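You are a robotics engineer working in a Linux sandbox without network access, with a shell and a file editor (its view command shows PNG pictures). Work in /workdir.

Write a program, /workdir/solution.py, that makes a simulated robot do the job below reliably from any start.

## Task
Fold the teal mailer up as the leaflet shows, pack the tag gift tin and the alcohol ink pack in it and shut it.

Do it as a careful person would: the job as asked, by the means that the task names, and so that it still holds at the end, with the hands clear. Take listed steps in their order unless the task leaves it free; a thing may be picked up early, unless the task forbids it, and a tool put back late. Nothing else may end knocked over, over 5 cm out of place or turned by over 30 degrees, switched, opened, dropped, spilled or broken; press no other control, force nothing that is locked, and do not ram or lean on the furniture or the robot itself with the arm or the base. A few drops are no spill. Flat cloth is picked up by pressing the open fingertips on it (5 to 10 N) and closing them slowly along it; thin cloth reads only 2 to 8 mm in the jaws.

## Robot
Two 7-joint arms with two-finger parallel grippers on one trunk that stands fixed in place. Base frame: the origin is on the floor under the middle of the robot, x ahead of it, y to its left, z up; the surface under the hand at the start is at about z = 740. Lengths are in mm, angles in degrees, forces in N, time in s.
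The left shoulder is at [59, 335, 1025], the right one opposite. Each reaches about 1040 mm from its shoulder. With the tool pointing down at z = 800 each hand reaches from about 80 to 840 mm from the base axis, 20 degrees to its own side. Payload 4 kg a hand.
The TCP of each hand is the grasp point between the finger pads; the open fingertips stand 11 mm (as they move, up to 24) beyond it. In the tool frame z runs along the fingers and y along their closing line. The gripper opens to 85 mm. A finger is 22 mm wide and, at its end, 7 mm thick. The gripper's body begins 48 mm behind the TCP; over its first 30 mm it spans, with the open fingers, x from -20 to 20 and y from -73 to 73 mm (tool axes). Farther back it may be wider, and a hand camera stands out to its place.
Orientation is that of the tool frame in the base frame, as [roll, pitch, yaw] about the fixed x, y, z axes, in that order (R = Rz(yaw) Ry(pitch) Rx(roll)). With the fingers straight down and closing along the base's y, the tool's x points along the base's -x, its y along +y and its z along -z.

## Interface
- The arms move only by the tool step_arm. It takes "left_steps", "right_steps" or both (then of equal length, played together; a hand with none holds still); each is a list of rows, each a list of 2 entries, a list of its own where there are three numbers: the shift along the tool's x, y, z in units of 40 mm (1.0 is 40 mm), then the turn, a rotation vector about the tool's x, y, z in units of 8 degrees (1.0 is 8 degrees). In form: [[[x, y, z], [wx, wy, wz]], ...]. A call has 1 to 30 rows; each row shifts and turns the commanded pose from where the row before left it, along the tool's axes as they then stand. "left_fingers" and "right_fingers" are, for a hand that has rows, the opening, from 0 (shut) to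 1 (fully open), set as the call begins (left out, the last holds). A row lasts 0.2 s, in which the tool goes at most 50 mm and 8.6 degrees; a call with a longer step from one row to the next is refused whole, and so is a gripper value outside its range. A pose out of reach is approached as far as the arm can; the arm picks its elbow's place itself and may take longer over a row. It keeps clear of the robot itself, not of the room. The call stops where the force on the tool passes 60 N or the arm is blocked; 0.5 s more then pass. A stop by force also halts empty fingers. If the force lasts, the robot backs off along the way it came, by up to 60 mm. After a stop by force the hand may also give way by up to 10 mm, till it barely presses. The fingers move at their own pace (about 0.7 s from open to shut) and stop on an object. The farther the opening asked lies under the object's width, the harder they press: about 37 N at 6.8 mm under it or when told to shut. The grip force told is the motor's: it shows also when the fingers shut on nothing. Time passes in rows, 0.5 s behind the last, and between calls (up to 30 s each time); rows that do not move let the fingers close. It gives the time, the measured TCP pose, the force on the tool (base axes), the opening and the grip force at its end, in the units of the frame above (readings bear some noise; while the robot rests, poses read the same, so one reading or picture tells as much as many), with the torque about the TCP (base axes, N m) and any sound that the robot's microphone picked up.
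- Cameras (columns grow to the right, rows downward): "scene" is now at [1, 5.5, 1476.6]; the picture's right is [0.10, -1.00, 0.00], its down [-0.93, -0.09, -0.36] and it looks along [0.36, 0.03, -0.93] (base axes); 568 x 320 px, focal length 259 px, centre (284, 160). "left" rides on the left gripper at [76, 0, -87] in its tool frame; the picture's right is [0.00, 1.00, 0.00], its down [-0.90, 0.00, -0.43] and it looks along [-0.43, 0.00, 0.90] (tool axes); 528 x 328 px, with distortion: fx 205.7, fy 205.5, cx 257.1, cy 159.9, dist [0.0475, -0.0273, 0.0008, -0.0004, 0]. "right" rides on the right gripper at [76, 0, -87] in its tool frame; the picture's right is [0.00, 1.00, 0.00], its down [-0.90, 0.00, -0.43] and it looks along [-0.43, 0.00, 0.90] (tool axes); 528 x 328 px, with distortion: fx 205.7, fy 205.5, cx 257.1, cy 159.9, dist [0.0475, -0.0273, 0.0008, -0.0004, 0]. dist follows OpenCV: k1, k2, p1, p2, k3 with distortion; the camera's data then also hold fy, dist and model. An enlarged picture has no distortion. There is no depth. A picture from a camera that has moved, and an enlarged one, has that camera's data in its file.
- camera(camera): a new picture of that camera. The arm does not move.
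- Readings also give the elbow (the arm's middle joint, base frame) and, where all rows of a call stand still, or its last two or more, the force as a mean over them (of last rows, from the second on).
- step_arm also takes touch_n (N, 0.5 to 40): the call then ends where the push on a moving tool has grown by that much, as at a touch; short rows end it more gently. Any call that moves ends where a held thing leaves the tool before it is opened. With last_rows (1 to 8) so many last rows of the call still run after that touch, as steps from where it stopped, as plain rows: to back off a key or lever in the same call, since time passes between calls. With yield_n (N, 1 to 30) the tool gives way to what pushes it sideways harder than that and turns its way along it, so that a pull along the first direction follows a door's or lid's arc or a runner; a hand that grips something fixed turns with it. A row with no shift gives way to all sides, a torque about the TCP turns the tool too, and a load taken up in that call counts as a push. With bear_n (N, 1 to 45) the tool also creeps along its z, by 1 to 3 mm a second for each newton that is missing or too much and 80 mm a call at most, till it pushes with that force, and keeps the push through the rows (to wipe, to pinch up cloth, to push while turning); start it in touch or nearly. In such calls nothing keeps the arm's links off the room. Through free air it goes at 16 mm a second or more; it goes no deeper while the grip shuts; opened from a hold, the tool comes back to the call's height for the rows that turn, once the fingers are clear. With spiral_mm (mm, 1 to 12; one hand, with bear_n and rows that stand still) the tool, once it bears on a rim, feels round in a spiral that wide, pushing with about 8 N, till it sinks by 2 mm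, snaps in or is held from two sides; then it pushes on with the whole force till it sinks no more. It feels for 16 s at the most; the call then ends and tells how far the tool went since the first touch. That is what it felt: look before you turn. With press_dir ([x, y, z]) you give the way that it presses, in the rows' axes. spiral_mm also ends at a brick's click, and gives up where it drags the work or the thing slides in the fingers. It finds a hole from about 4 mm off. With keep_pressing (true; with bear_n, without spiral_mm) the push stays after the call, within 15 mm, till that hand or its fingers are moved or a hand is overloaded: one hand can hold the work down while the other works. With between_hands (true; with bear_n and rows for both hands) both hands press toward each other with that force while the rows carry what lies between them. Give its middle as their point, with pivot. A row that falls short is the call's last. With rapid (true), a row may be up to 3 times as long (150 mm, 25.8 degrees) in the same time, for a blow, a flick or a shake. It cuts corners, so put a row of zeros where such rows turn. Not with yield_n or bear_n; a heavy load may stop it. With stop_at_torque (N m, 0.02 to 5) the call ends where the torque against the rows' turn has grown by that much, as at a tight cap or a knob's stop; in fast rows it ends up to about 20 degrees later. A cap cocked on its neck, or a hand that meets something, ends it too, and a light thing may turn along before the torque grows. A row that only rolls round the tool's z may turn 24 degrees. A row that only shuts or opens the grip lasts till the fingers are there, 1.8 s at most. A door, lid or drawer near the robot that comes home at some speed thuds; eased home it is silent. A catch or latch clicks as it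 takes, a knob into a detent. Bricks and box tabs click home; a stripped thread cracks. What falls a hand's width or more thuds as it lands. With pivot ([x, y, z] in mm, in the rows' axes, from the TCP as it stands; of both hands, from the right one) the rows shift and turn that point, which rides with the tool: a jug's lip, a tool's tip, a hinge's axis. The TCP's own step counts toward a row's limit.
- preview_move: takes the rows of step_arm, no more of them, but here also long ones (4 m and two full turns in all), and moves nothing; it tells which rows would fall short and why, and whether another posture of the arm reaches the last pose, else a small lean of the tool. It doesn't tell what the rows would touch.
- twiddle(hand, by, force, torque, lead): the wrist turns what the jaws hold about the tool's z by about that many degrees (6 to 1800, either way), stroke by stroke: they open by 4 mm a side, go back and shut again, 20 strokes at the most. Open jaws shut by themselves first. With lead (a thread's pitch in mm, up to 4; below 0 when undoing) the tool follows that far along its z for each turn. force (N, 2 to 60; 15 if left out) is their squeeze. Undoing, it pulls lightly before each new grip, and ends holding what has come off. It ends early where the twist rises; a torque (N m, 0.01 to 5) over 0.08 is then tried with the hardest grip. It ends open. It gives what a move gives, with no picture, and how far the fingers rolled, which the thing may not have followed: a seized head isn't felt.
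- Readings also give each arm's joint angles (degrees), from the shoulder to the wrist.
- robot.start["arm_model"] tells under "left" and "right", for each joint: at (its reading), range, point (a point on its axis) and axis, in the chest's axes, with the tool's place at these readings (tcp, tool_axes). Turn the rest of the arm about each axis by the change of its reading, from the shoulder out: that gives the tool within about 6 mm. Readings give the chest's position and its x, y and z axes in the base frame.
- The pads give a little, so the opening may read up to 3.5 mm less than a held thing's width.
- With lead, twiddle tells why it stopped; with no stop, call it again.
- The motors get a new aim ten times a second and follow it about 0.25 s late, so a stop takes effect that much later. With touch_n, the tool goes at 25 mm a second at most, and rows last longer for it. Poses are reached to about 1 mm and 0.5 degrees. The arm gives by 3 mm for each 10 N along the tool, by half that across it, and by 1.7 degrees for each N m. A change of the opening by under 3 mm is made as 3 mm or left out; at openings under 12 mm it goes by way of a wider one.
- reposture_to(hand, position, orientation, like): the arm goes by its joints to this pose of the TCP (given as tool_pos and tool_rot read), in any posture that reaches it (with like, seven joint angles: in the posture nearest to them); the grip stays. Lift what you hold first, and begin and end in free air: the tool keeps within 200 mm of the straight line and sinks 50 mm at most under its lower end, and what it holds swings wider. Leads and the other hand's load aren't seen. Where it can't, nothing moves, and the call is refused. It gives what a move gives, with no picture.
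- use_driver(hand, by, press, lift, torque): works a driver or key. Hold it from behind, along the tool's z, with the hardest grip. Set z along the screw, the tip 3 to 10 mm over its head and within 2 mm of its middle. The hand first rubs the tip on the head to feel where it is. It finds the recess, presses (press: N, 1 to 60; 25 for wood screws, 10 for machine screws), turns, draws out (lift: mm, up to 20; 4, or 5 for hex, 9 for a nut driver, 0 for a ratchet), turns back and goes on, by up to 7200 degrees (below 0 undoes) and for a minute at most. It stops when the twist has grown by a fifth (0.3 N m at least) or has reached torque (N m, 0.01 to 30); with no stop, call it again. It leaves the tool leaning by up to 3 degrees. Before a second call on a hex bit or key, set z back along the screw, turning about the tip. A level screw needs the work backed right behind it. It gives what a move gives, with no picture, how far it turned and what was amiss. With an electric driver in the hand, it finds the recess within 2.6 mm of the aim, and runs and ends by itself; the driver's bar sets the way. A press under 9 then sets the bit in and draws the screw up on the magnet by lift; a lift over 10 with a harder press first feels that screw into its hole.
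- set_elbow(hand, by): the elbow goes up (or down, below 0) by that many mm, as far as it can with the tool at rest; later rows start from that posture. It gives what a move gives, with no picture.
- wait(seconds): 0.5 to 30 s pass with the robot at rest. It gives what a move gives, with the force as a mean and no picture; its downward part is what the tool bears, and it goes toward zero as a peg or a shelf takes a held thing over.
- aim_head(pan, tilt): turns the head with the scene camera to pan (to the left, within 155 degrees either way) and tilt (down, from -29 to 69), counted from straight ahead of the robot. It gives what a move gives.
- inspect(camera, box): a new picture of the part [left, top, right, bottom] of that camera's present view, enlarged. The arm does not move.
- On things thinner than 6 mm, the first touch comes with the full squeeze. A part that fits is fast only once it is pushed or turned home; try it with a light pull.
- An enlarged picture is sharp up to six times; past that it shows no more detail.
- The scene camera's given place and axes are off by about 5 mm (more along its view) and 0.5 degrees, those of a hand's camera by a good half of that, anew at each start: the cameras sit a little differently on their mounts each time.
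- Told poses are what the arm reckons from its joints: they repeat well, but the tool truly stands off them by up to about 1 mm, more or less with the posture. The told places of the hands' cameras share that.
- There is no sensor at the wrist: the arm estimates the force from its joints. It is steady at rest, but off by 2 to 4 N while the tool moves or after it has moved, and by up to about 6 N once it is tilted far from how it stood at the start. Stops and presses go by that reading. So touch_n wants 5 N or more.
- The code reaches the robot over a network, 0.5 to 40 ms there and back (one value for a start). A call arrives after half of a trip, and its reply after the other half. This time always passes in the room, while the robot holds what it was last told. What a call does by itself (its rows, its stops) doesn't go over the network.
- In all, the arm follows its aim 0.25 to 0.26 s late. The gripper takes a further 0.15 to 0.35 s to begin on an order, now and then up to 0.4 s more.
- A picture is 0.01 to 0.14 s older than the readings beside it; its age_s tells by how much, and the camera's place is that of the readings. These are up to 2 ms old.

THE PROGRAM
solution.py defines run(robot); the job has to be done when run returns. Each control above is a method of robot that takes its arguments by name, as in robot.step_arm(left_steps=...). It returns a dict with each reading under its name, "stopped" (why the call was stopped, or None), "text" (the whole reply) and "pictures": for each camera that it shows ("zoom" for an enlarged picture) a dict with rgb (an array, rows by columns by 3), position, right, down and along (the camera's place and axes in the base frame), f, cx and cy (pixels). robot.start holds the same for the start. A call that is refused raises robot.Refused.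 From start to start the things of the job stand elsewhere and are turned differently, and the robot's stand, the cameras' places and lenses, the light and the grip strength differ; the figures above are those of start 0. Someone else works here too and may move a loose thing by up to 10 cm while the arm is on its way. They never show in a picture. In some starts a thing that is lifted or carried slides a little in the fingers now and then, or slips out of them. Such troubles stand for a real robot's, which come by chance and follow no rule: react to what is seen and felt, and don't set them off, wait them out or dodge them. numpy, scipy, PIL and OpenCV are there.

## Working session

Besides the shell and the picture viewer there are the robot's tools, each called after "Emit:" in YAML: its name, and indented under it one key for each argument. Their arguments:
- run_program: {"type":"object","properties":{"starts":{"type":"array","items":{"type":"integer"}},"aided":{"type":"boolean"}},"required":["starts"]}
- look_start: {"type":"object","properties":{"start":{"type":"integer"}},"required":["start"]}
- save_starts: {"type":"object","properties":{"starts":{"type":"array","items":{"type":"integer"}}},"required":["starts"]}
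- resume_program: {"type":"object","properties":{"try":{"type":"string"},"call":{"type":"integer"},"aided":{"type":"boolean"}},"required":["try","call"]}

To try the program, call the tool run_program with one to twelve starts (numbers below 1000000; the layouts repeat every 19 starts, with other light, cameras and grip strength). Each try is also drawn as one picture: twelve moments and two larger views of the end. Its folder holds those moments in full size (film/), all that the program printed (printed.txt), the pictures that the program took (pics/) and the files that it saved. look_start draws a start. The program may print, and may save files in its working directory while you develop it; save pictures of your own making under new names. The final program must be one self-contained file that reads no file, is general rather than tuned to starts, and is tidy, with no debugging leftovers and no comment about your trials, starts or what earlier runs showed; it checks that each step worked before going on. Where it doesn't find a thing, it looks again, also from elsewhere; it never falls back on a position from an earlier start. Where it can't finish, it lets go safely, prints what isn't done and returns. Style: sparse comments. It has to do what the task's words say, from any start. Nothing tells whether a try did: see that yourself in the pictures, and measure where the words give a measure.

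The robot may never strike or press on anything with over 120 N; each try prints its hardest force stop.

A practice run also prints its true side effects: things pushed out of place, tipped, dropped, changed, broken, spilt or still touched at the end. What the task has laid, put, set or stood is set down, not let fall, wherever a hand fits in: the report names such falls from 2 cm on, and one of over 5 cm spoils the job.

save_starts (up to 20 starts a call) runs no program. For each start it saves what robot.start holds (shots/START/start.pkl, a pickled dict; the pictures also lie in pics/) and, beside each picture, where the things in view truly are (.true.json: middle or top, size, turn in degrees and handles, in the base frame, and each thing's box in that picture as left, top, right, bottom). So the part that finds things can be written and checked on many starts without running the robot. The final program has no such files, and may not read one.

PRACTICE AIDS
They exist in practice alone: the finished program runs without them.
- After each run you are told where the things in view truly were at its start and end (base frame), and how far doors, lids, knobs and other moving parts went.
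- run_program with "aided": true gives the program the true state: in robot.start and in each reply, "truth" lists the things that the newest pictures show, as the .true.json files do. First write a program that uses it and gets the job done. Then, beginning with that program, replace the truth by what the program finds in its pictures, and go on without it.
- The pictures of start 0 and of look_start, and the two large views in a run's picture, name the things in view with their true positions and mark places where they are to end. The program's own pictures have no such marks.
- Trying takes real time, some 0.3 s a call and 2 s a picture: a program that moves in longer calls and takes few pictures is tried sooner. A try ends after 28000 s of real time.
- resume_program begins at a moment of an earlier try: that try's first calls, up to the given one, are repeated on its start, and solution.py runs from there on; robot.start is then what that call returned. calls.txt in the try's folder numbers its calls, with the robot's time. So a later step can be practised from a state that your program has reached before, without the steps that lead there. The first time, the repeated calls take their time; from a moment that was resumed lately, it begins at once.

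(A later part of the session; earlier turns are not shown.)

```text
truly, at the start (base frame, mm): teal mailer middle [399.0, 45.0, 741.0], turned -73.0 degrees; tag gift tin middle [485.0, 301.0, 748.0], turned 7.0 degrees; teal mailer inside top [403.0, 46.0, 743.0], turned -73.0 degrees; alcohol ink pack middle [506.0, -289.0, 754.0], turned 54.0 degrees; teal mailer right inner wall middle [459.0, -150.0, 741.0], turned to 0.0 degrees (shut 90.0, open 0.0); teal mailer right wall top middle [448.0, -114.0, 741.0], turned to 0.0 degrees (shut 90.0, open 0.0); teal mailer right outer wall middle [437.0, -78.0, 741.0], turned to -0.0 degrees (shut 90.0, open 0.0); teal mailer left lid wing middle [540.0, 200.0, 741.0], turned to 0.0 degrees (shut 90.0, open 0.0); teal mailer left back ear middle [452.0, 181.0, 741.0], turned to 0.0 degrees (shut 90.0, open 0.0); teal mailer right back ear middle [519.0, -39.0, 741.0], turned to 0.0 degrees (shut 90.0, open 0.0); teal mailer left wall top middle [351.0, 203.0, 741.0], turned to 0.0 degrees (shut 90.0, open 0.0); teal mailer left inner wall middle [340.0, 239.0, 741.0], turned to 0.0 degrees (shut 90.0, open 0.0); teal mailer left outer wall middle [362.0, 167.0, 741.0], turned to -0.0 degrees (shut 90.0, open 0.0); teal mailer right front ear middle [347.0, -92.0, 741.0], turned to -0.0 degrees (shut 90.0, open 0.0); teal mailer lid middle [572.0, 97.0, 741.0], turned to -0.0 degrees (shut 90.0, open 0.0); teal mailer back wall middle [487.0, 71.0, 741.0], turned to -0.0 degrees (shut 90.0, open 0.0)
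truly, at the end (base frame, mm): teal mailer middle [476.0, 11.0, 741.0], turned -88.0 degrees; teal mailer left wall top middle [473.0, 102.0, 811.0], turned to 85.0 degrees (shut 90.0, open 0.0); teal mailer right wall top middle [479.0, -79.0, 811.0], turned to 85.7 degrees (shut 90.0, open 0.0); teal mailer left outer wall middle [473.0, 105.0, 776.0], turned to 89.6 degrees (shut 90.0, open 0.0); teal mailer left lid wing middle [476.0, 94.0, 783.0], turned to 88.7 degrees (shut 90.0, open 0.0); teal mailer left inner wall middle [474.0, 98.0, 777.0], turned to 94.8 degrees (shut 90.0, open 0.0); teal mailer right outer wall middle [479.0, -82.0, 776.0], turned to 89.6 degrees (shut 90.0, open 0.0); teal mailer right lid wing middle [480.0, -71.0, 783.0], turned to 88.3 degrees (shut 90.0, open 0.0); teal mailer right inner wall middle [478.0, -75.0, 777.0], turned to 94.5 degrees (shut 90.0, open 0.0); teal mailer lid middle [477.0, 11.0, 809.0], turned to 91.5 degrees (shut 90.0, open 0.0); teal mailer tuck flap middle [423.0, 10.0, 776.0], turned to 88.1 degrees (shut 90.0, open 0.0); teal mailer front wall middle [419.0, 10.0, 776.0], turned to 89.9 degrees (shut 90.0, open 0.0); teal mailer back wall middle [532.0, 13.0, 776.0], turned to 90.4 degrees (shut 90.0, open 0.0)
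truly, parts that move: teal mailer right inner wall turns from 90 (shut) to 0 (open) degrees: 0 at the start, 0 to 154.3 on the way, 94.5 at the end; teal mailer right wall top turns from 90 (shut) to 0 (open) degrees: 0 at the start, -0.4 to 89 on the way, 85.7 at the end; teal mailer right outer wall turns from 90 (shut) to 0 (open) degrees: -0 at the start, -1.2 to 90.4 on the way, 89.6 at the end; teal mailer left lid wing turns from 90 (shut) to 0 (open) degrees: 0 at the start, -0.4 to 96.3 on the way, 88.7 at the end; teal mailer left back ear turns from 90 (shut) to 0 (open) degrees: 0 at the start, -31.6 to 144.7 on the way, 89.5 at the end; teal mailer right back ear turns from 90 (shut) to 0 (open) degrees: 0 at the start, -31.6 to 144.8 on the way, 89.5 at the end; teal mailer left wall top turns from 90 (shut) to 0 (open) degrees: 0 at the start, -0.6 to 89.1 on the way, 85 at the end; teal mailer left inner wall turns from 90 (shut) to 0 (open) degrees: 0 at the start, 0 to 154.3 on the way, 94.8 at the end

start 115: the program ran to its end; ended at 831 s after 529 calls; force stops 0; side effects: none; picture: runs/083_start115/film.png
truly, at the start (base frame, mm): teal mailer middle [476.0, -13.0, 741.0], turned -135.0 degrees; tag gift tin middle [508.0, 356.0, 748.0], turned 76.0 degrees; teal mailer inside top [478.0, -15.0, 743.0], turned -135.0 degrees; alcohol ink pack middle [485.0, -325.0, 754.0], turned -85.0 degrees; teal mailer left front ear middle [494.0, 132.0, 741.0], turned to -0.0 degrees (shut 90.0, open 0.0); teal mailer left wall top middle [593.0, 105.0, 741.0], turned to 0.0 degrees (shut 90.0, open 0.0); teal mailer left outer wall middle [566.0, 78.0, 741.0], turned to -0.0 degrees (shut 90.0, open 0.0); teal mailer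 left inner wall middle [619.0, 131.0, 741.0], turned to 0.0 degrees (shut 90.0, open 0.0); teal mailer front wall middle [411.0, 52.0, 741.0], turned to 0.0 degrees (shut 90.0, open 0.0); teal mailer left back ear middle [620.0, 5.0, 741.0], turned to 0.0 degrees (shut 90.0, open 0.0); teal mailer right back ear middle [457.0, -157.0, 741.0], turned to 0.0 degrees (shut 90.0, open 0.0); teal mailer right wall top middle [358.0, -130.0, 741.0], turned to 0.0 degrees (shut 90.0, open 0.0); teal mailer right outer wall middle [385.0, -103.0, 741.0], turned to -0.0 degrees (shut 90.0, open 0.0); teal mailer right inner wall middle [332.0, -156.0, 741.0], turned to 0.0 degrees (shut 90.0, open 0.0); teal mailer right lid wing middle [527.0, -216.0, 741.0], turned to 0.0 degrees (shut 90.0, open 0.0); teal mailer back wall middle [540.0, -77.0, 741.0], turned to -0.0 degrees (shut 90.0, open 0.0)
truly, at the end (base frame, mm): teal mailer middle [455.0, 2.0, 741.0], turned -89.0 degrees; teal mailer left wall top middle [453.0, 92.0, 811.0], turned to 84.9 degrees (shut 90.0, open 0.0); teal mailer right wall top middle [457.0, -88.0, 811.0], turned to 86.9 degrees (shut 90.0, open 0.0); teal mailer left outer wall middle [453.0, 95.0, 776.0], turned to 89.7 degrees (shut 90.0, open 0.0); teal mailer left lid wing middle [455.0, 85.0, 783.0], turned to 88.1 degrees (shut 90.0, open 0.0); teal mailer left inner wall middle [453.0, 89.0, 777.0], turned to 95.5 degrees (shut 90.0, open 0.0); teal mailer right outer wall middle [457.0, -92.0, 776.0], turned to 89.6 degrees (shut 90.0, open 0.0); teal mailer left front ear middle [422.0, 91.0, 775.0], turned to 89.5 degrees (shut 90.0, open 0.0); teal mailer right lid wing middle [459.0, -81.0, 783.0], turned to 88.1 degrees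 (shut 90.0, open 0.0); teal mailer right inner wall middle [457.0, -85.0, 777.0], turned to 93.4 degrees (shut 90.0, open 0.0); teal mailer lid middle [456.0, 2.0, 808.0], turned to 91.5 degrees (shut 90.0, open 0.0); teal mailer tuck flap middle [401.0, 1.0, 775.0], turned to 88.1 degrees (shut 90.0, open 0.0); teal mailer front wall middle [398.0, 1.0, 776.0], turned to 89.8 degrees (shut 90.0, open 0.0); teal mailer back wall middle [511.0, 3.0, 776.0], turned to 90.6 degrees (shut 90.0, open 0.0)
truly, parts that move: teal mailer left front ear turns from 90 (shut) to 0 (open) degrees: -0 at the start, -46.6 to 147.4 on the way, 89.5 at the end; teal mailer left wall top turns from 90 (shut) to 0 (open) degrees: 0 at the start, -0.6 to 89.4 on the way, 84.9 at the end; teal mailer left outer wall turns from 90 (shut) to 0 (open) degrees: -0 at the start, -2.7 to 90.5 on the way, 89.7 at the end; teal mailer left inner wall turns from 90 (shut) to 0 (open) degrees: 0 at the start, 0 to 154.4 on the way, 95.5 at the end; teal mailer front wall turns from 90 (shut) to 0 (open) degrees: 0 at the start, 0 to 151.7 on the way, 89.8 at the end; teal mailer left back ear turns from 90 (shut) to 0 (open) degrees: 0 at the start, -46.9 to 144.8 on the way, 89.5 at the end; teal mailer right back ear turns from 90 (shut) to 0 (open) degrees: 0 at the start, -46.9 to 144.4 on the way, 89.5 at the end; teal mailer right wall top turns from 90 (shut) to 0 (open) degrees: 0 at the start, -0.3 to 90.2 on the way, 86.9 at the end
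```

```bash
cd /workdir && cp solution.py dev/final_083.py && ls runs | tail -12 && wc -l solution.py && ls runs/083_start109 && cat runs/083_start109/printed.txt | tail -30
```

```text
082_start18
082_start7
083_start106
083_start107
083_start108
083_start109
083_start110
083_start111
083_start112
083_start113
083_start114
083_start115
1161 solution.py
calls.txt
film
film.png
pics
printed.txt
solution.py
```

```bash
cd /workdir && sed -n 1,420p solution.py
```

```text
"""Folds the teal mailer, packs the alcohol ink pack and the tag gift tin in it and shuts it."""
from contextlib import suppress
from functools import partial

import cv2
import numpy as np
from scipy.spatial.transform import Rotation

TABLE = 740.0
TIP = 24.2
ELBOW_ROOM = 460
HANDS = ("left", "right")
SIDE = {"left": -1, "right": 1}
OTHER = {"left": "right", "right": "left"}
X, Y, Z = np.eye(3)


class Stuck(Exception):
    """A step did not go as it should."""


def vec(*a):
    return np.array(a, float)


def sin(a):
    return np.sin(np.radians(a))


def cos(a):
    return np.cos(np.radians(a))


def spin(axis, a):
    return Rotation.from_rotvec(np.asarray(axis, float) * np.radians(a)).as_matrix()


def wrap(a, period=360):
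    return (a + period / 2) % period - period / 2


def tool_axes(cam, lx, ly):
    """Fingers down, hand camera toward the azimuth cam, the hand's top leaning by (lx, ly) degrees."""
    return spin((-ly, lx, 0), 1) @ spin(Z, cam) @ np.diag([1.0, -1.0, -1.0])


def tool_angles(R, near):
    up = -R[:, 2]
    lean = up[:2] / max(np.hypot(*up[:2]), 1e-9) * np.degrees(np.arccos(min(up[2], 1)))
    x = tool_axes(0, *lean).T @ R[:, 0]
    return np.r_[near + wrap(-np.degrees(np.arctan2(x[1], x[0])) - near), lean]


def tip_length(opening):
    return TIP - 13.2 * (opening / 85) ** 2.5


class Frame:
    """A place on the table. A hand's pose is [x, y, z, cam, lx, ly] in the base frame."""

    def __init__(self, x, y, yaw):
        self.yaw, self.o, self.R = yaw, vec(x, y, TABLE), spin(Z, yaw)

    def world(self, p):
        return np.asarray(p, float) @ self.R.T + self.o

    def local(self, p):
        return (np.asarray(p, float) - self.o) @ self.R

    def pose(self, p, cam, lean=(0, 0), point=(0, 0, TIP)):
        tcp = np.asarray(p, float) - tool_axes(cam, *lean) @ point
        return np.r_[self.world(tcp), cam + self.yaw, self.R[:2, :2] @ lean]


class Chain:
    """An arm's joints. The robot follows rows with the least joint motion, which can swing an elbow far out."""

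    def __init__(self, start, hand):
        model = start["arm_model"][hand]
        self.at, self.axes = np.array(model["at"]), np.array(model["axis"])
        self.points = np.array([*model["point"], model["tcp"]]) + start["chest position"]

    def links(self, angles):
        axes, points = self.axes.copy(), self.points.copy()
        turns = Rotation.from_rotvec(self.axes * np.radians(angles - self.at)[:, None]).as_matrix()
        for k in range(6, -1, -1):
            axes[k:] = axes[k:] @ turns[k].T
            points[k:] = (points[k:] - points[k]) @ turns[k].T + points[k]
        return axes, points

    def elbows(self, angles, path):
        """How far to the side the elbow stands after each step of the path."""
        axes, points = self.links(angles)
        for a, b in zip(path, path[1:]):
            step = np.r_[b[:3] - a[:3], Rotation.from_matrix(tool_axes(*b[3:]) @ tool_axes(*a[3:]).T).as_rotvec()]
            for _ in range(2):
                J = np.vstack([np.cross(axes, points[7] - points[:7]).T, axes.T])
                angles = angles + np.degrees(np.linalg.pinv(J) @ step / 2)
                axes, points = self.links(angles)
            yield abs(points[3, 1])


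class Arms:
    def __init__(self, robot):
        self.robot, self.last = robot, robot.start
        self.chains = {hand: Chain(robot.start, hand) for hand in HANDS}
        self.aim, self.holding, self.clicks = {}, None, 0
        for hand in HANDS:
            self.aim[hand] = vec(0, 0, 0, -180 + SIDE[hand] * (self.last[hand + "_joint angles"][6] - 160), 0, 0)
            self.aim[hand] = self.measured(hand)

    def measured(self, hand):
        R = Rotation.from_euler("xyz", self.last[hand + "_tool_rot"], degrees=True).as_matrix()
        return np.r_[self.last[hand + "_tool_pos"], tool_angles(R, self.aim[hand][3])]

    def force(self, hand):
        return np.array(self.last[hand + "_ft_force"])

    def opening(self, hand):
        return self.last[hand + "_gripper_width"]

    def rows(self, hand, path):
        rows = []
        for a, b in zip([self.aim[hand], *path], path):
            Ra, Rb = tool_axes(*a[3:]), tool_axes(*b[3:])
            turn = np.degrees(Rotation.from_matrix(Ra.T @ Rb).as_rotvec())
            rows.append([(Ra.T @ (b[:3] - a[:3]) / 40).tolist(), (turn / 8).tolist()])
        return rows

    def roomy_rows(self, hand, path):
        """How many rows may be played before the elbow stands out too far. Draws the elbow in where that helps."""
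        for raised in (False, True):
            now = abs(self.last[hand + "_elbow"][1])
            sides = np.array([*self.chains[hand].elbows(self.last[hand + "_joint angles"], [self.aim[hand], *path[:30]])])
            count = np.argmax(np.r_[sides, np.inf] > max(ELBOW_ROOM, now + 3))
            if count == len(sides):
                return 30
            if raised or count > 3 or now < ELBOW_ROOM - 50:
                return max(count, 3)
            self.last = self.robot.set_elbow(hand=hand, by=200)

    def tangled(self, hand):
        elbow = self.last[hand + "_elbow"]
        return self.last[hand + "_joint angles"][5] < 12 or not 250 < abs(elbow[1]) < 480 or elbow[2] < 1330

    def reposture(self, hand, pose):
        """Goes to the pose with the elbow up. False if the robot finds no way."""
        roll = float(np.clip(160 + (pose[3] + 180) * SIDE[hand], -170, 170))
        turn = Rotation.from_matrix(tool_axes(*pose[3:])).as_euler("xyz", degrees=True)
        try:
            self.last = self.robot.reposture_to(hand=hand, position=pose[:3].tolist(), orientation=turn.tolist(),
                                                like=[0, 15, -15, 105, 5, 66, roll])
        except self.robot.Refused:
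            return False
        self.aim[hand] = pose
        if self.last["stopped"]:
            self.aim[hand] = self.measured(hand)
            raise Stuck(f"the {hand} arm was stopped")
        return True

    def go(self, ways, grip=None, speed=35, rest=0, **options):
        """Moves the hands through their poses together, at speed mm a row. False if a touch ended the move."""
        grip = grip or {}
        ways = {h: np.vstack([self.aim[h], np.reshape(ways.get(h, []), (-1, 6))]) for h in HANDS if h in ways or h in grip}
        n = max(map(len, ways.values()), default=0)
        ways = {h: np.vstack([w, *[w[-1]] * (n - len(w))]) for h, w in ways.items()}
        paths = {h: [] for h in ways}
        for i in range(n - 1):
            steps = [w[i + 1] - w[i] for w in ways.values()]
            k = max(max(np.linalg.norm(d[:3]) / speed, np.linalg.norm(d[3:]) / 7.5) for d in steps)
            for h, w in ways.items():
                paths[h] += list(np.linspace(w[i], w[i + 1], int(np.ceil(max(k, 0.5))) + 1)[1:])
        paths = {h: p + [ways[h][-1]] * rest for h, p in paths.items()}
        while any(paths.values()):
            count = min(self.roomy_rows(h, p) for h, p in paths.items())
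            part = {h: p[:count] for h, p in paths.items()}
            call = {h + "_steps": self.rows(h, p) for h, p in part.items()}
            call.update({h + "_fingers": float(np.clip(w / 85, 0, 1)) for h, w in grip.items()})
            self.last = self.robot.step_arm(**call, **options)
            self.clicks += self.last["text"].count("click")
            stop, short = self.last["stopped"] or "", "out of reach" in self.last["text"]
            if not stop and not short:
                self.aim.update({h: p[-1] for h, p in part.items()})
                paths = {h: p[count:] for h, p in paths.items()}
                continue
            self.aim.update({h: self.measured(h) for h in part})
            if "touch_n" in options and not short and "limit" not in stop and "held thing" not in stop:
                return False
            if "held thing" not in stop or self.holding:
                raise Stuck(stop or "a hand could not reach its place")
            done = np.argmin(sum(np.linalg.norm(np.array(p) - self.aim[h], axis=1) for h, p in part.items()))
            paths = {h: p[done:] for h, p in paths.items()}
        return True


CARD = 2.7
HALF = CARD / 2
CELL = 4
GRID = np.mgrid[100:1000:CELL, -720:721:CELL, TABLE:TABLE + 1][..., 0].transpose(1, 2, 0)


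def rectangle(u0, u1, v0, v1):
    return [(u0, v0), (u1, v0), (u1, v1), (u0, v1)]


def paint(size, polygons):
    mask = np.zeros(size, "u1")
    for polygon in polygons:
        cv2.fillPoly(mask, [np.round(polygon * 8).astype("i4")], 1, shift=3)
    return mask


def cells(points):
    """Columns and rows of places in the table's grid."""
    return (points - GRID[0, 0])[..., 1::-1] / CELL


def mailer_panels():
    """name: (parent, a point of the crease, the direction away from it, outline), all on the flat blank."""
    corner = [(57 + 20 * cos(a), 277 + 20 * sin(a)) for a in (0, 30, 60, 90)]
    notch = [(10 * cos(a), -125 + 10 * sin(a)) for a in (180, 135, 90, 45, 0)]
    panels = {
        "base": (None, (0, 0), Y, rectangle(-93.3, 93.3, -56.5, 56.5)),
        "front": ("base", (0, -56.5), -Y, [(89.8, -125), (89.8, -56.5), (-89.8, -56.5), (-89.8, -125), *notch]),
        "back": ("base", (0, 56.5), Y, rectangle(-89.8, 89.8, 56.5, 125.4)),
        "lid": ("back", (0, 125.4), Y, rectangle(-82, 82, 125.4, 235.2)),
        "tuck": ("lid", (0, 235.2), Y, [(-77, 235.2), (77, 235.2), *corner, *[(-u, v) for u, v in corner[::-1]]]),
    }
    ear = np.array([(89.8, 59), (141, 59), (141, 108), (117, 121), (89.8, 122.5)])
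    for hand, s in SIDE.items():
        for name, parent, u, outline in (
                ("front ear", "front", 89.8, ear * (1, -1)),
                ("back ear", "back", 89.8, ear),
                ("wing", "lid", 82, [(82, 127), (100, 131), (120, 146), (141, 172), (141, 206.5), (82, 228)]),
                ("wall", "base", 93.3, rectangle(93.3, 162.4, -57.5, 57.5)),
                ("top", hand + " wall", 162.4, rectangle(162.4, 169.1, -55, 55)),
                ("inner", hand + " top", 169.1, [(169.1, -53.5), (234.5, -51), (234.5, 51), (169.1, 53.5)])):
            panels[f"{hand} {name}"] = (parent, (s * u, 0), s * X, np.multiply(outline, (s, 1)))
    return panels


class View:
    """A picture with its camera. The mount's error (mm, degrees, in camera axes) is shared by that camera's views."""

    def __init__(self, picture, mount):
        self.picture, self.mount = picture, mount
        self.size = picture["rgb"].shape[:2]
        r, g, b = np.moveaxis(picture["rgb"].astype("f4") + 4, -1, 0)
        yellow, red = np.log((r + g) / (2 * b)), np.log(r / g)
        warm = (yellow > 0.35) & (red > 0) & (r > 50)
        wood_yellow, wood_red = (np.median(c[warm]) if warm.any() else 0.5 for c in (yellow, red))
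        yellow = cv2.GaussianBlur(yellow / wood_yellow - 1, (0, 0), 0.6)
        red = cv2.GaussianBlur(red - wood_red, (0, 0), 0.6)
        self.wood = (yellow > -0.35) & (abs(red) < 0.17) & (r > 35)
        self.teal = (red < -0.42) & (g > 18)
        self.pink = (red > 0.2) & (r > 50)
        self.pale = ~self.teal & (r > 30)
        self.strange = np.minimum(np.hypot(yellow, 2 * red), 0.8)
        self.green, self.brightness = g - r, np.log(r)

    def camera(self):
        axes = np.array([self.picture[k] for k in ("right", "down", "along")])
        return self.picture["position"] + self.mount[:3] @ axes, spin(self.mount[3:], 1) @ axes

    def project(self, points):
        position, axes = self.camera()
        p = (points - position) @ axes.T
        x, y = np.moveaxis(np.clip(p[..., :2] / np.maximum(p[..., 2:], 1), -9, 9), -1, 0)
        k1, k2, p1, p2, k3 = self.picture.get("dist", np.zeros(5))
        r = np.minimum(x * x + y * y, 2.6)
        g = 1 + r * (k1 + r * (k2 + r * k3))
        x, y = x * g + 2 * p1 * x * y + p2 * (r + 2 * x * x), y * g + p1 * (r + 2 * y * y) + 2 * p2 * x * y
        f, fy = self.picture["f"], self.picture.get("fy", self.picture["f"])
        return np.stack([self.picture["cx"] + f * x, self.picture["cy"] + fy * y], -1) - 0.5

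    def plan(self, layer, z=0):
        """The layer as it falls on the table's grid."""
        return self.sample(layer, self.project(GRID + Z * z))

    @staticmethod
    def sample(layer, pixels):
        where = pixels.astype("f4").reshape(len(pixels), -1, 2)
        return cv2.remap(layer.astype("f4"), where, None, cv2.INTER_LINEAR).reshape(pixels.shape[:-1])


class Shape:
    """Flat plates whose outline is fitted to pictures. Its values are x, y, yaw and any angles."""

    def __init__(self, outlines, half, values):
        self.values, self.half = values, half
        self.rims = []
        for outline in outlines:
            corners = np.array(outline, float)
            corners = corners[::1 if cv2.contourArea(corners.astype("f4"), True) > 0 else -1]
            sides = zip(corners, np.roll(corners, -1, 0))
            rim = np.vstack([np.linspace(a, b, int(np.hypot(*(b - a)) / 5) + 1, endpoint=False) for a, b in sides])
            self.rims.append(np.c_[rim, np.zeros(len(rim))])

    @property
    def frame(self):
        return Frame(*(self.values[k] for k in ("x", "y", "yaw")))

    def outlines(self, view):
        """The rims of the faces that the camera looks at, in the base frame."""
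        eye = view.camera()[0]
        return [rim @ R.T + t + R[:, 2] * self.half * np.sign((eye - t) @ R[:, 2]) for rim, (R, t) in zip(self.rims, self.plates())]

    def silhouette(self, view):
        return paint(view.size, [view.project(o) for o in self.outlines(view)])

    def marks(self, view):
        """The middles of all the rims' pieces, in pixels."""
        return view.project(np.vstack([(o + np.roll(o, -1, 0)) / 2 for o in self.outlines(view)]))

    def edges(self, view, reach):
        """Which marks found the thing's edge within reach pixels, their outward normals, the edge's place, and how many were in sight."""
        rims = [view.project(o) for o in self.outlines(view)]
        steps = np.vstack([(np.roll(p, -1, 0) - p) * np.sign(cv2.contourArea(p.astype("f4"), True)) for p in rims])
        normals = steps[:, ::-1] * (1, -1) / (np.hypot(*steps.T)[:, None] + 1e-6)
        marks, mask = self.marks(view), paint(view.size, rims)
        rim = (view.sample(1 - mask, marks + 2.5 * normals) > 0.99) & (view.sample(mask, marks - 2.5 * normals) > 0.99)
        offsets = np.arange(-reach - 3, reach + 4)
        probes = marks[:, None] + offsets[:, None] * normals[:, None]
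        inside, contrast = (view.sample(layer, probes) for layer in self.layers(view))
        inside, wood = inside > 0.5, view.sample(view.wood, probes) > 0.5
        drop = inside[:, 1:-5] & inside[:, 3:-3] & ~inside[:, 4:-2] & wood[:, 6:]
        at = np.argmin(np.where(drop, abs(offsets[3:-3] + 0.5), 99), 1)
        window = at[:, None] + np.arange(1, 6)
        fall = np.maximum(np.take_along_axis(-np.diff(contrast), window, 1), 1e-6) ** 2
        place = (fall * (offsets[window] + 0.5)).sum(1) / fall.sum(1)
        found = rim & drop.any(1)
        in_sight = rim & (inside | wood)[:, [reach, reach + 6]].all(1)
        return found, normals[found], (marks + place[:, None] * normals)[found], in_sight.sum()

    def fit(self, views, doubt, mounts=(), reaches=(12, 8, 5, 3, 3)):
        """Adjusts the values named in doubt (their spreads) and the given mounts. Returns the share of the outline that fits."""
        slots = [(self.values, k, self.values[k], s) for k, s in doubt.items()]
        slots += [(m, i, 0, 4 if i < 3 else 0.4) for m in mounts for i in range(6)]
        prior, spread = np.array([s[2:] for s in slots], float).T
        for reach in reaches:
            edges = [self.edges(v, reach) for v in views]

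            def misfit():
                return np.concatenate([((self.marks(v)[e[0]] - e[2]) * e[1]).sum(1) for v, e in zip(views, edges)])

            miss, columns = misfit(), []
            for holder, key, *_ in slots:
                holder[key] += 0.01
                columns.append((misfit() - miss) / 0.01)
                holder[key] -= 0.01
            J, step = np.array(columns).T, np.zeros(len(slots))
            strayed = np.array([holder[key] for holder, key, *_ in slots]) - prior
            for scale in (reach, reach / 2, reach / 4, reach / 5):
                w = 0.5 / (1 + ((miss + J @ step) / scale) ** 2) ** 2
                step = -np.linalg.solve(J.T @ (J * w[:, None]) + np.diag(spread ** -2), J.T @ (w * miss) + strayed / spread ** 2)
            for (holder, key, *_), change in zip(slots, step):
                holder[key] += change
        return (abs(miss + J @ step) < 1.5).sum() / (sum(e[3] for e in edges) + 10)

    def evidence(self, view):
        return self.layers(view)[0].astype("f4") - view.wood

    def scan(self, views, name, trials):
        """Sets one value to the trial at which the silhouette covers the thing best, in doubt to the nearest."""
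        evidence, scores, expected = [self.evidence(v) for v in views], [], self.values[name]
        for self.values[name] in trials:
            scores.append(sum((e * self.silhouette(v)).sum() for v, e in zip(views, evidence)))
        self.values[name] = float(trials[np.argmax(scores - abs(trials - expected) * np.ptp(scores) / 600)])

    def search(self, view, yaws, reach):
        """Finds the thing within reach of where it was, by its silhouette cast on the table. Returns the match."""
        m = int(self.radius / CELL)
        n = m + int(reach / CELL)
        centre, eye, best = self.frame.o, view.camera()[0], (-np.inf,)
        evidence = view.sample(self.evidence(view), view.project(np.mgrid[-n:n + 1, -n:n + 1, :1][..., 0].T * CELL + centre))
        for self.values["yaw"] in yaws:
            casts = [eye + (o - eye) * (eye[2] - TABLE) / (eye[2] - o[:, 2:]) for o in self.outlines(view)]
            template = paint((2 * m + 1, 2 * m + 1), [(c - centre)[:, :2] / CELL + m for c in casts])
            _, score, _, place = cv2.minMaxLoc(cv2.matchTemplate(evidence, template.astype("f4"), cv2.TM_CCORR))
            best = max(best, (score, self.values["yaw"], *(centre[:2] + (np.array(place) + m - n) * CELL)))
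        self.values.update(zip(("yaw", "x", "y"), map(float, best[1:])))
        return best[0]


class Mailer(Shape):
    radius = 330

    def __init__(self):
        self.panels = mailer_panels()
        super().__init__([p[3] for p in self.panels.values()], HALF, dict.fromkeys(self.panels, 0.0) | dict(x=450.0, y=0.0, yaw=-90.0))

    def plates(self):
        frame = self.frame
        plates = {None: (frame.R, frame.world(HALF * Z))}
        for name, (parent, point, out, _) in self.panels.items():
            (R, t), turn, p = plates[parent], spin((out[1], -out[0], 0), self.values[name]), vec(*point, 0)
            plates[name] = R @ turn, t + R @ (p - turn @ p)
        return list(plates.values())[1:]

    def layers(self, view):
        return view.teal, view.green


class Item(Shape):
    radius = 130

    def __init__(self, name, size, pink):
        self.name, self.size, self.pink = name, size, pink
        self.grip_height = 0.36 * size[2]
        sizes = [np.roll(size, -k) / 2 for k in range(3) for _ in range(2)]
        super().__init__([rectangle(-a, a, -b, b) for a, b, _ in sizes], 0, dict(x=450.0, y=0.0, yaw=0.0, z=0.0))

    def plates(self):
        frame = self.frame
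        axes = [np.roll(frame.R, -k, 1) for k in range(3)]
        middle = frame.world(Z * (self.values["z"] + self.size[2] / 2))
        return [(R, middle + s * R[:, 2] * self.size[k - 1] / 2) for k, R in enumerate(axes) for s in (1, -1)]

    def layers(self, view):
        return ~view.wood, view.strange
```

```bash
cd /workdir && sed -n 420,800p solution.py
```

```text
        return ~view.wood, view.strange

    def stays(self, view):
        """Whether the thing still fills its place in the picture."""
        before = self.frame.o
        share = self.fit([view], dict(x=10, y=10, yaw=8))
        return view.wood[self.silhouette(view) > 0].mean() < 0.2 and np.linalg.norm(self.frame.o - before) < 7

    def spot(self, view, table, mailer):
        """Looks for a patch of this thing's size and colour that lies on its own on the table."""
        height = self.size[2] / 2
        bare = view.wood | (cv2.dilate(mailer.silhouette(view), np.ones((5, 5))) > 0)
        patches = cv2.morphologyEx((view.plan(bare, height) < 0.5).astype("u1"), cv2.MORPH_OPEN, np.ones((3, 3)))
        count, labels, stats, _ = cv2.connectedComponentsWithStats(patches)
        pink, options = view.plan(view.pink, height), []
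        for k in range(1, count):
            share, patch = stats[k, cv2.CC_STAT_AREA] * CELL ** 2 / (self.size[0] * self.size[1]), labels == k
            if 0.6 < share < 2.4 and table[patch].mean() > 0.7 and self.pink[0] <= pink[patch].mean() <= self.pink[1]:
                options.append((abs(np.log(share / 1.3)), *GRID[patch].mean(0)[:2]))
        if not options:
            return False
        self.values.update(zip("xy", min(options)[1:]), z=0.0)
        self.search(view, np.arange(0, 180, 6), 20)
        return self.fit([view], dict(x=10, y=10, yaw=8), reaches=(5, 3, 3)) > 0.45


HUB = vec(0, 67, 0)
LID_CREASE = vec(0, 57.3, 70.25)


def azimuth(hand, cam):
    """cam is given for the right hand; the left hand gets its mirror image."""
    return cam if hand == "right" else -180 - cam


def lowest(cam, lean):
    R = tool_axes(cam, *lean)
    return vec(-11 * np.clip(30 * R[2, 0], -1, 1), -7 * np.clip(30 * R[2, 1], -1, 1), TIP)


def leading(cam, way):
    """The edge of the shut fingertips that leads when the hand moves the given way."""
    x, y, _ = np.round(way @ tool_axes(cam, 0, 0))
    return vec(11 * x, 7 * y, TIP)


def about_hub(place, yaw):
    return Frame(*(place - (spin(Z, yaw) @ HUB)[:2]), yaw)


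def between(frames):
    """Small steps through the frames, turning about the blank's middle."""
    steps = []
    for a, b in zip(frames, frames[1:]):
        ends, turn = np.array([a.world(HUB)[:2], b.world(HUB)[:2]]), b.yaw - a.yaw
        n = 1 + int(max(abs(turn) / 5, np.linalg.norm(ends[1] - ends[0]) / 14))
        steps += [about_hub(vec(1 - s, s) @ ends, a.yaw + s * turn) for s in np.linspace(0, 1, n + 1)[1:]]
    return steps


class Job:
    def __init__(self, robot):
        self.robot, self.arms = robot, Arms(robot)
        self.mounts = {camera: np.zeros(6) for camera in ("scene", *HANDS)}
        self.mailer = Mailer()
        self.ink = Item("alcohol ink pack", (74, 55, 28), pink=(0, 0.3))
        self.tin = Item("tag gift tin", (117, 57, 17), pink=(0.35, 1))
        self.box = self.overview = self.table = self.first_place = self.work_place = self.turning_place = None

    # Looking

    def view(self, camera):
        if camera != "zoom":
            reply = self.robot.camera(camera=camera)
            return View(reply["pictures"][camera], self.mounts[camera])
        marks, (rows, columns) = self.mailer.marks(self.overview), self.overview.size
        box = np.clip([*marks.min(0) - 14, *marks.max(0) + 14], 0, [columns, rows] * 2)
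        reply = self.robot.inspect(camera="scene", box=[int(k) for k in box])
        return View(reply["pictures"]["zoom"], self.mounts["scene"])

    def locate(self, cameras=("zoom", *HANDS), scans=None):
        """Updates the mailer's place and creases. scans gives the range of creases that may have moved far."""
        mailer, known, scans = self.mailer, dict(self.mailer.values), scans or {}
        loose = [name for name in mailer.panels if name in scans or not name.endswith(("base", "wall", "top", "inner"))]
        place = dict(x=6, y=6, yaw=3)
        for attempt in range(2):
            views = [self.view(camera) for camera in cameras]
            mailer.fit(views, place, reaches=(12, 8, 5))
            for name, (low, high) in scans.items():
                mailer.scan(views, name, np.arange(low, high + 1, 3))
            share = mailer.fit(views, dict.fromkeys(loose, 3) | place)
            if share > 0.52:
                mailer.values["yaw"] = wrap(mailer.values["yaw"] + 90) - 90
                self.box = mailer.frame
                return
            mailer.values.update(known)
            if not attempt:
                mailer.search(self.view("scene"), known["yaw"] + np.arange(-48, 49, 4), 160)
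        raise Stuck("the mailer is not seen where and how it should be")

    def angle(self, hand, name, low, high):
        """Measures a crease while the other hand holds the mailer."""
        before = self.box
        self.locate(("zoom", hand), {name: (low, high)})
        if np.linalg.norm(self.box.o - before.o) > 20:
            raise Stuck("the mailer has got away")
        return self.mailer.values[name]

    def expect(self, name, low, high):
        if not low < self.mailer.values[name] < high:
            raise Stuck(f"the {name} panel stands at {self.mailer.values[name]:.0f} degrees")

    def check(self, goals):
        if goals:
            self.locate(scans=dict.fromkeys(goals, (-21, 120)))
        for name, bounds in goals.items():
            self.expect(name, *bounds)

    def contains(self, item):
        view = self.view("zoom")
        mouth = self.box.world(np.mgrid[-80:80:2, -50:50:2, 68:69][..., 0].T)
        area = 4 * view.sample(view.pale, view.project(mouth)).sum()
        return area > (1000 if item is self.ink else 4400)

    def survey(self):
        """Finds the blank, calibrates the cameras on it and chooses where to work."""
        self.robot.aim_head(pan=0, tilt=60)
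        views = []
        for cams in ((-90, -90), (0, -180)):
            self.stand_by(*cams)
            views += [self.view(hand) for hand in HANDS]
        self.overview = scene = self.view("scene")
        self.mailer.values.update(x=450.0, y=0.0)
        self.mailer.search(scene, np.arange(-270, 90, 5), 300)
        doubt = dict(x=20, y=20, yaw=8)
        if self.mailer.fit([scene], doubt) < 0.5:
            raise Stuck("the blank is not in sight")
        views.append(self.view("zoom"))
        share = self.mailer.fit(views, doubt, list(self.mounts.values()), (20, 12, 8, 5, 3, 3))
        if share < 0.7:
            raise Stuck("the cameras do not agree on the blank")
        self.box = self.mailer.frame

        x, y = GRID[:, 0, 0], GRID[0, :, 1]
        light = scene.plan(scene.brightness)[:, abs(y) < 400]
        edge = x[1:-1][(np.median(light[2:] - light[:-2], 1) > 0.2) & (x[1:-1] < 500)].max(initial=150)
        bare = scene.plan(scene.wood | (cv2.dilate(self.mailer.silhouette(scene), np.ones((5, 5))) > 0)) > 0.5
        _, labels = cv2.connectedComponents((~bare[:, abs(y) < 300]).astype("u1"))
        back = x[np.isin(labels, labels[-1][labels[-1] > 0]).any(1)].min(initial=x[-1])
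        sides = y[bare[x > edge + 20][0]]
        self.table = (edge < GRID[..., 0]) & (GRID[..., 0] < back) & (max(sides[0], -640) < y) & (y < min(sides[-1], 640))
        self.turning_place = vec(min(back - 280, max(edge + 190, 450)), 0)
        self.first_place = Frame(min(back - 312, max(edge + 105, 420)), 0, -90)
        self.work_place = Frame(max(edge + 155, min(back - 200, 470)), 0, -90)

    def find(self, item):
        for reach in (0, 90, -90):
            if reach:
                self.arms.go({h: self.arms.aim[h] + vec(reach, 0, 0, 0, 0, 0) * (1 if reach > 0 else 2) for h in HANDS})
            if any(item.spot(self.view(camera), self.table, self.mailer) for camera in ("scene", *HANDS)):
                return
        raise Stuck(f"the {item.name} is not in sight")

    # Moving

    def go(self, hand, poses, grip=None, **options):
        return self.arms.go({hand: poses}, None if grip is None else {hand: grip}, **options)

    def both(self, *stages, **options):
        return self.arms.go({hand: [stage[hand] for stage in stages] for hand in HANDS}, **options)

    def shifted(self, hand, by):
        return self.arms.aim[hand] + np.r_[self.box.R @ by, 0, 0, 0]

    def backed(self, hand, by):
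        return self.arms.aim[hand] - np.r_[by * tool_axes(*self.arms.aim[hand][3:])[:, 2], 0, 0, 0]

    def force(self, hand):
        return self.arms.force(hand) @ self.box.R

    def lag(self, hand):
        return (self.arms.measured(hand) - self.arms.aim[hand])[:3] @ self.box.R

    def rise(self, hand, z):
        if self.arms.aim[hand][2] < TABLE + TIP + z:
            self.go(hand, self.shifted(hand, Z * (TABLE + TIP + z - self.arms.aim[hand][2])))

    def park(self, **cams):
        """Takes hands up and out to their own sides and turns them there."""
        ways, goals = {}, {}
        for hand, cam in cams.items():
            now = self.arms.aim[hand]
            goal = goals[hand] = vec(440, -SIDE[hand] * 270, TABLE + 270, cam - 90, 0, 0)
            ways[hand] = [np.r_[now[:2], max(now[2], TABLE + 150), now[3:]], np.r_[goal[:3], now[3:]]]
            if self.arms.last[hand + "_joint angles"][5] > 0:
                ways[hand][1][4:] = 0
        self.arms.go(ways, dict.fromkeys(cams, 0), speed=45)
        for hand in cams:
            if self.arms.tangled(hand):
                self.arms.reposture(hand, goals[hand])
        self.arms.go(goals)

    def stand_by(self, left=-90, right=-90):
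        self.park(left=left, right=right)

    def hold(self, hand, place, cam, lean, force, height=110):
        """Pins the card to the table with the shut fingers."""
        p, point = vec(*place, CARD), lowest(cam, lean)
        up = -tool_axes(0, *lean)[:, 2]
        for _ in range(3):
            before = self.box.world(p)
            self.go(hand, self.box.pose(p + height * up, cam, lean, point), 0)
            self.locate(("zoom", hand))
            if np.linalg.norm(self.box.world(p) - before) < 8:
                break
        self.go(hand, self.box.pose(p + 8 * up, cam, lean, point))
        tare = self.force(hand)
        self.go(hand, self.box.pose(p - 4 * Z, cam, lean, point), speed=5)
        for _ in range(3):
            miss = self.force(hand) - tare - force
            if np.abs(miss).max() > 2.5:
                self.go(hand, self.shifted(hand, np.clip(miss / (2.6, 2.6, 3.5), -4, 4)), speed=4)

    def let_go(self, hand, height=110):
        self.go(hand, [self.backed(hand, 14), self.backed(hand, height)])

    def withdraw(self):
        """Sets down or lets go of what the hands have, and takes them clear."""
        for hand in HANDS:
            if self.arms.holding == hand and self.arms.last[hand + "_grip_force"] > 8:
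                self.go(hand, self.shifted(hand, (TABLE + TIP - self.arms.aim[hand][2]) * Z), speed=10, touch_n=7)
        self.arms.holding = None
        self.arms.go({}, {h: w + 15 for h in HANDS if (w := self.arms.opening(h)) > 0.8}, rest=4)
        low = [hand for hand in HANDS if self.arms.aim[hand][2] < TABLE + 220]
        self.arms.go({h: self.backed(h, 80) for h in low}, speed=12)
        self.stand_by()

    def attempt(self, step, goals):
        """Tries the step till the creases stand within their goals. Returns what went wrong if they never do."""
        for _ in range(5):
            try:
                step()
                return self.check(goals)
            except (Stuck, self.robot.Refused) as error:
                trouble = str(error)
            for _ in range(3):
                with suppress(Stuck, self.robot.Refused):
                    self.withdraw()
                    break
            if goals:
                with suppress(Stuck):
                    return self.check(goals)
        return trouble

    def at_edge(self, crease, out, length, angle, cam, lean=(0, 0), over=0):
        """The pose that meets a flap's edge at that angle, the fingertips reaching past it by over."""
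        along, inner = out * cos(angle) + Z * sin(angle), Z * cos(angle) - out * sin(angle)
        down = tool_axes(cam, *lean)[:, 2]
        p = crease + length * along - HALF * inner + over * (down if down @ inner < 0 else -along)
        return self.box.pose(p, cam, lean, leading(cam, -out))

    def pry(self, hand, name, enough, crease, out, length, cam, push, top, sag=0):
        """Lifts a flap by the friction of the fingertips against its edge, till it stays up by enough degrees.
        push is how far the arm is to give, in mm. Short lifts set a flap up a little, which betters the hold on it."""
        normal = tool_axes(cam, 0, 0)[:, 0]
        normal *= np.sign(normal @ out)

        def at(angle, depth, dz=0):
            shift = self.box.R @ (-depth * spin(np.cross(out, Z), angle) @ normal + dz * Z)
            return self.at_edge(crease, out, length, angle, cam) + np.r_[shift, 0, 0, 0]

        above = at(0, -14, 10 + length * sin(top))
        self.go(hand, above, 0)
        for attempt, reach in enumerate((top, 20, 22, top, top, 24, top, top, top, top)):
            if self.angle(hand, name, 0, max(top, self.mailer.values[name] + 15)) > enough * (1 - attempt / 20):
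                return
            self.go(hand, [at(0, -10, 25), at(0, -7, 5)])
            self.go(hand, at(0, -7, -2), speed=3)
            dz = self.lag(hand)[2] - 2
            self.go(hand, [at(0, -7, dz - 3), at(0, push - 1, dz - 3)], speed=3)
            depth = push - 1 + np.clip(push - self.lag(hand) @ normal, -4, 5)
            arc = [at(a, depth + sag * min(a / 25, 1), dz) for a in range(2, reach + 1, 2)]
            self.go(hand, [at(0, depth, dz - 3), *arc], rest=6 * (reach < top))
            self.go(hand, [at(reach, -14), above], speed=14)
        raise Stuck(f"the {name} panel does not come up")

    # Carrying

    def hand_for(self, item):
        return "left" if item.frame.o[1] > self.box.o[1] else "right"

    def pick(self, hand, item):
        """Grips the item across its width, once a look from close by shows it between the fingers."""
        (width, height), cam = item.size[1:], azimuth(hand, -180) - 90

        def at(z):
            return vec(*item.frame.o[:2], TABLE + z + tip_length(width), cam + wrap(item.values["yaw"] - cam, 180), 0, 0)

        for _ in range(6):
            self.rise(hand, 90)
            before = at(105)
            self.go(hand, before, 85)
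            if not item.spot(self.view(hand), self.table, self.mailer):
                raise Stuck(f"the {item.name} is not where it was")
            if np.linalg.norm(at(105)[:2] - before[:2]) < 15:
                self.go(hand, [at(90), at(height + 8)])
                if item.stays(self.view(hand)):
                    break
        else:
            raise Stuck(f"the {item.name} does not lie still")
        if not self.go(hand, at(item.grip_height), speed=15, touch_n=12):
            raise Stuck(f"the fingers came down on the {item.name}")
        self.go(hand, [], width - 8, rest=5)
        self.check_grip(hand, item)
        self.arms.holding = hand

    def check_grip(self, hand, item):
        if abs(self.arms.opening(hand) - item.size[1]) > 4.5:
            raise Stuck(f"the {item.name} is not held")

    def set_down(self, hand, item, at, floor, opening):
        """Lowers the item along at(height of its underside) till it rests, and opens the fingers."""
        self.check_grip(hand, item)
        for z in np.arange(floor + 1, floor - 12, -3):
            self.go(hand, at(z), speed=4, rest=2)
            if self.lag(hand)[2] > 1.7:
                break
        self.arms.holding = None
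        self.go(hand, [], opening, rest=3)

    def clear_table(self):
        """Sets the items aside where they lie in the way of the blank or the hands."""
        self.stand_by(0, -180)
        self.locate()
        frames = [self.box, *between([*self.route(self.first_place), self.work_place])]
        rims = [*self.mailer.rims]
        swept = [f.world(rim) for f in frames for rim in rims]
        swept.append(self.work_place.world(np.c_[rectangle(-285, 285, -75, 50), np.zeros(4)]))
        free = cv2.distanceTransform(1 - paint(GRID.shape[:2], map(cells, swept)), cv2.DIST_L2, 5) * CELL
        inland = cv2.distanceTransform(self.table.astype("u1"), cv2.DIST_L2, 5) * CELL
        for item in (self.ink, self.tin):
            self.find(item)
            corners = np.vstack(item.outlines(self.overview))
            if View.sample(free, cells(corners)).min() > 14:
                continue
            hand, half = self.hand_for(item), item.size[1] / 2
            spots = GRID[(cv2.erode(free, np.ones((item.size[0] // CELL, 1))) > half + 25) & (inland > 65) & (GRID[..., 0] < 600)]
            if not len(spots):
                raise Stuck(f"there is no room for the {item.name}")
            spot = spots[np.argmin(np.linalg.norm(spots - item.frame.o, axis=1))]
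            self.pick(hand, item)
            cam = azimuth(hand, -180) - 90
            cam += wrap(-cam, 180) if self.arms.aim[hand][3] < cam else 180 + wrap(-cam, 180)

            def at(z):
                return vec(*spot[:2], TABLE + z + item.grip_height + tip_length(item.size[1]), cam, 0, 0)

            self.go(hand, [self.shifted(hand, 10 * Z), at(10)], speed=20)
            self.set_down(hand, item, at, 0, 75)
            self.stand_by(0, -180)

    # Sliding the blank

    def route(self, goal):
        """The stops on the blank's way to the goal. Large turns are made where there is room for them."""
        yaw = goal.yaw + wrap(self.box.yaw - goal.yaw)
        stops = [about_hub(self.turning_place, a) for a in (yaw, goal.yaw) if abs(yaw - goal.yaw) > 8]
        return [Frame(*self.box.o[:2], yaw), *stops, goal]

    def drag(self, by):
        """Presses two fingertips on the blank's base and draws it along. They slip by about a quarter."""
        def at(shift, z):
            poses = {}
            for hand, s in SIDE.items():
                pair = Frame(*(self.box.o[:2] + shift), -90)
                lean = (s * 8, -np.clip((pair.o[0] - 600) / 5, 0, 24))
                poses[hand] = pair.pose((s * 92, 0, CARD + z), -90, lean, lowest(-90, lean))
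            return poses

        self.stand_by()
        self.both(at(0, 90), at(0, 8))
```

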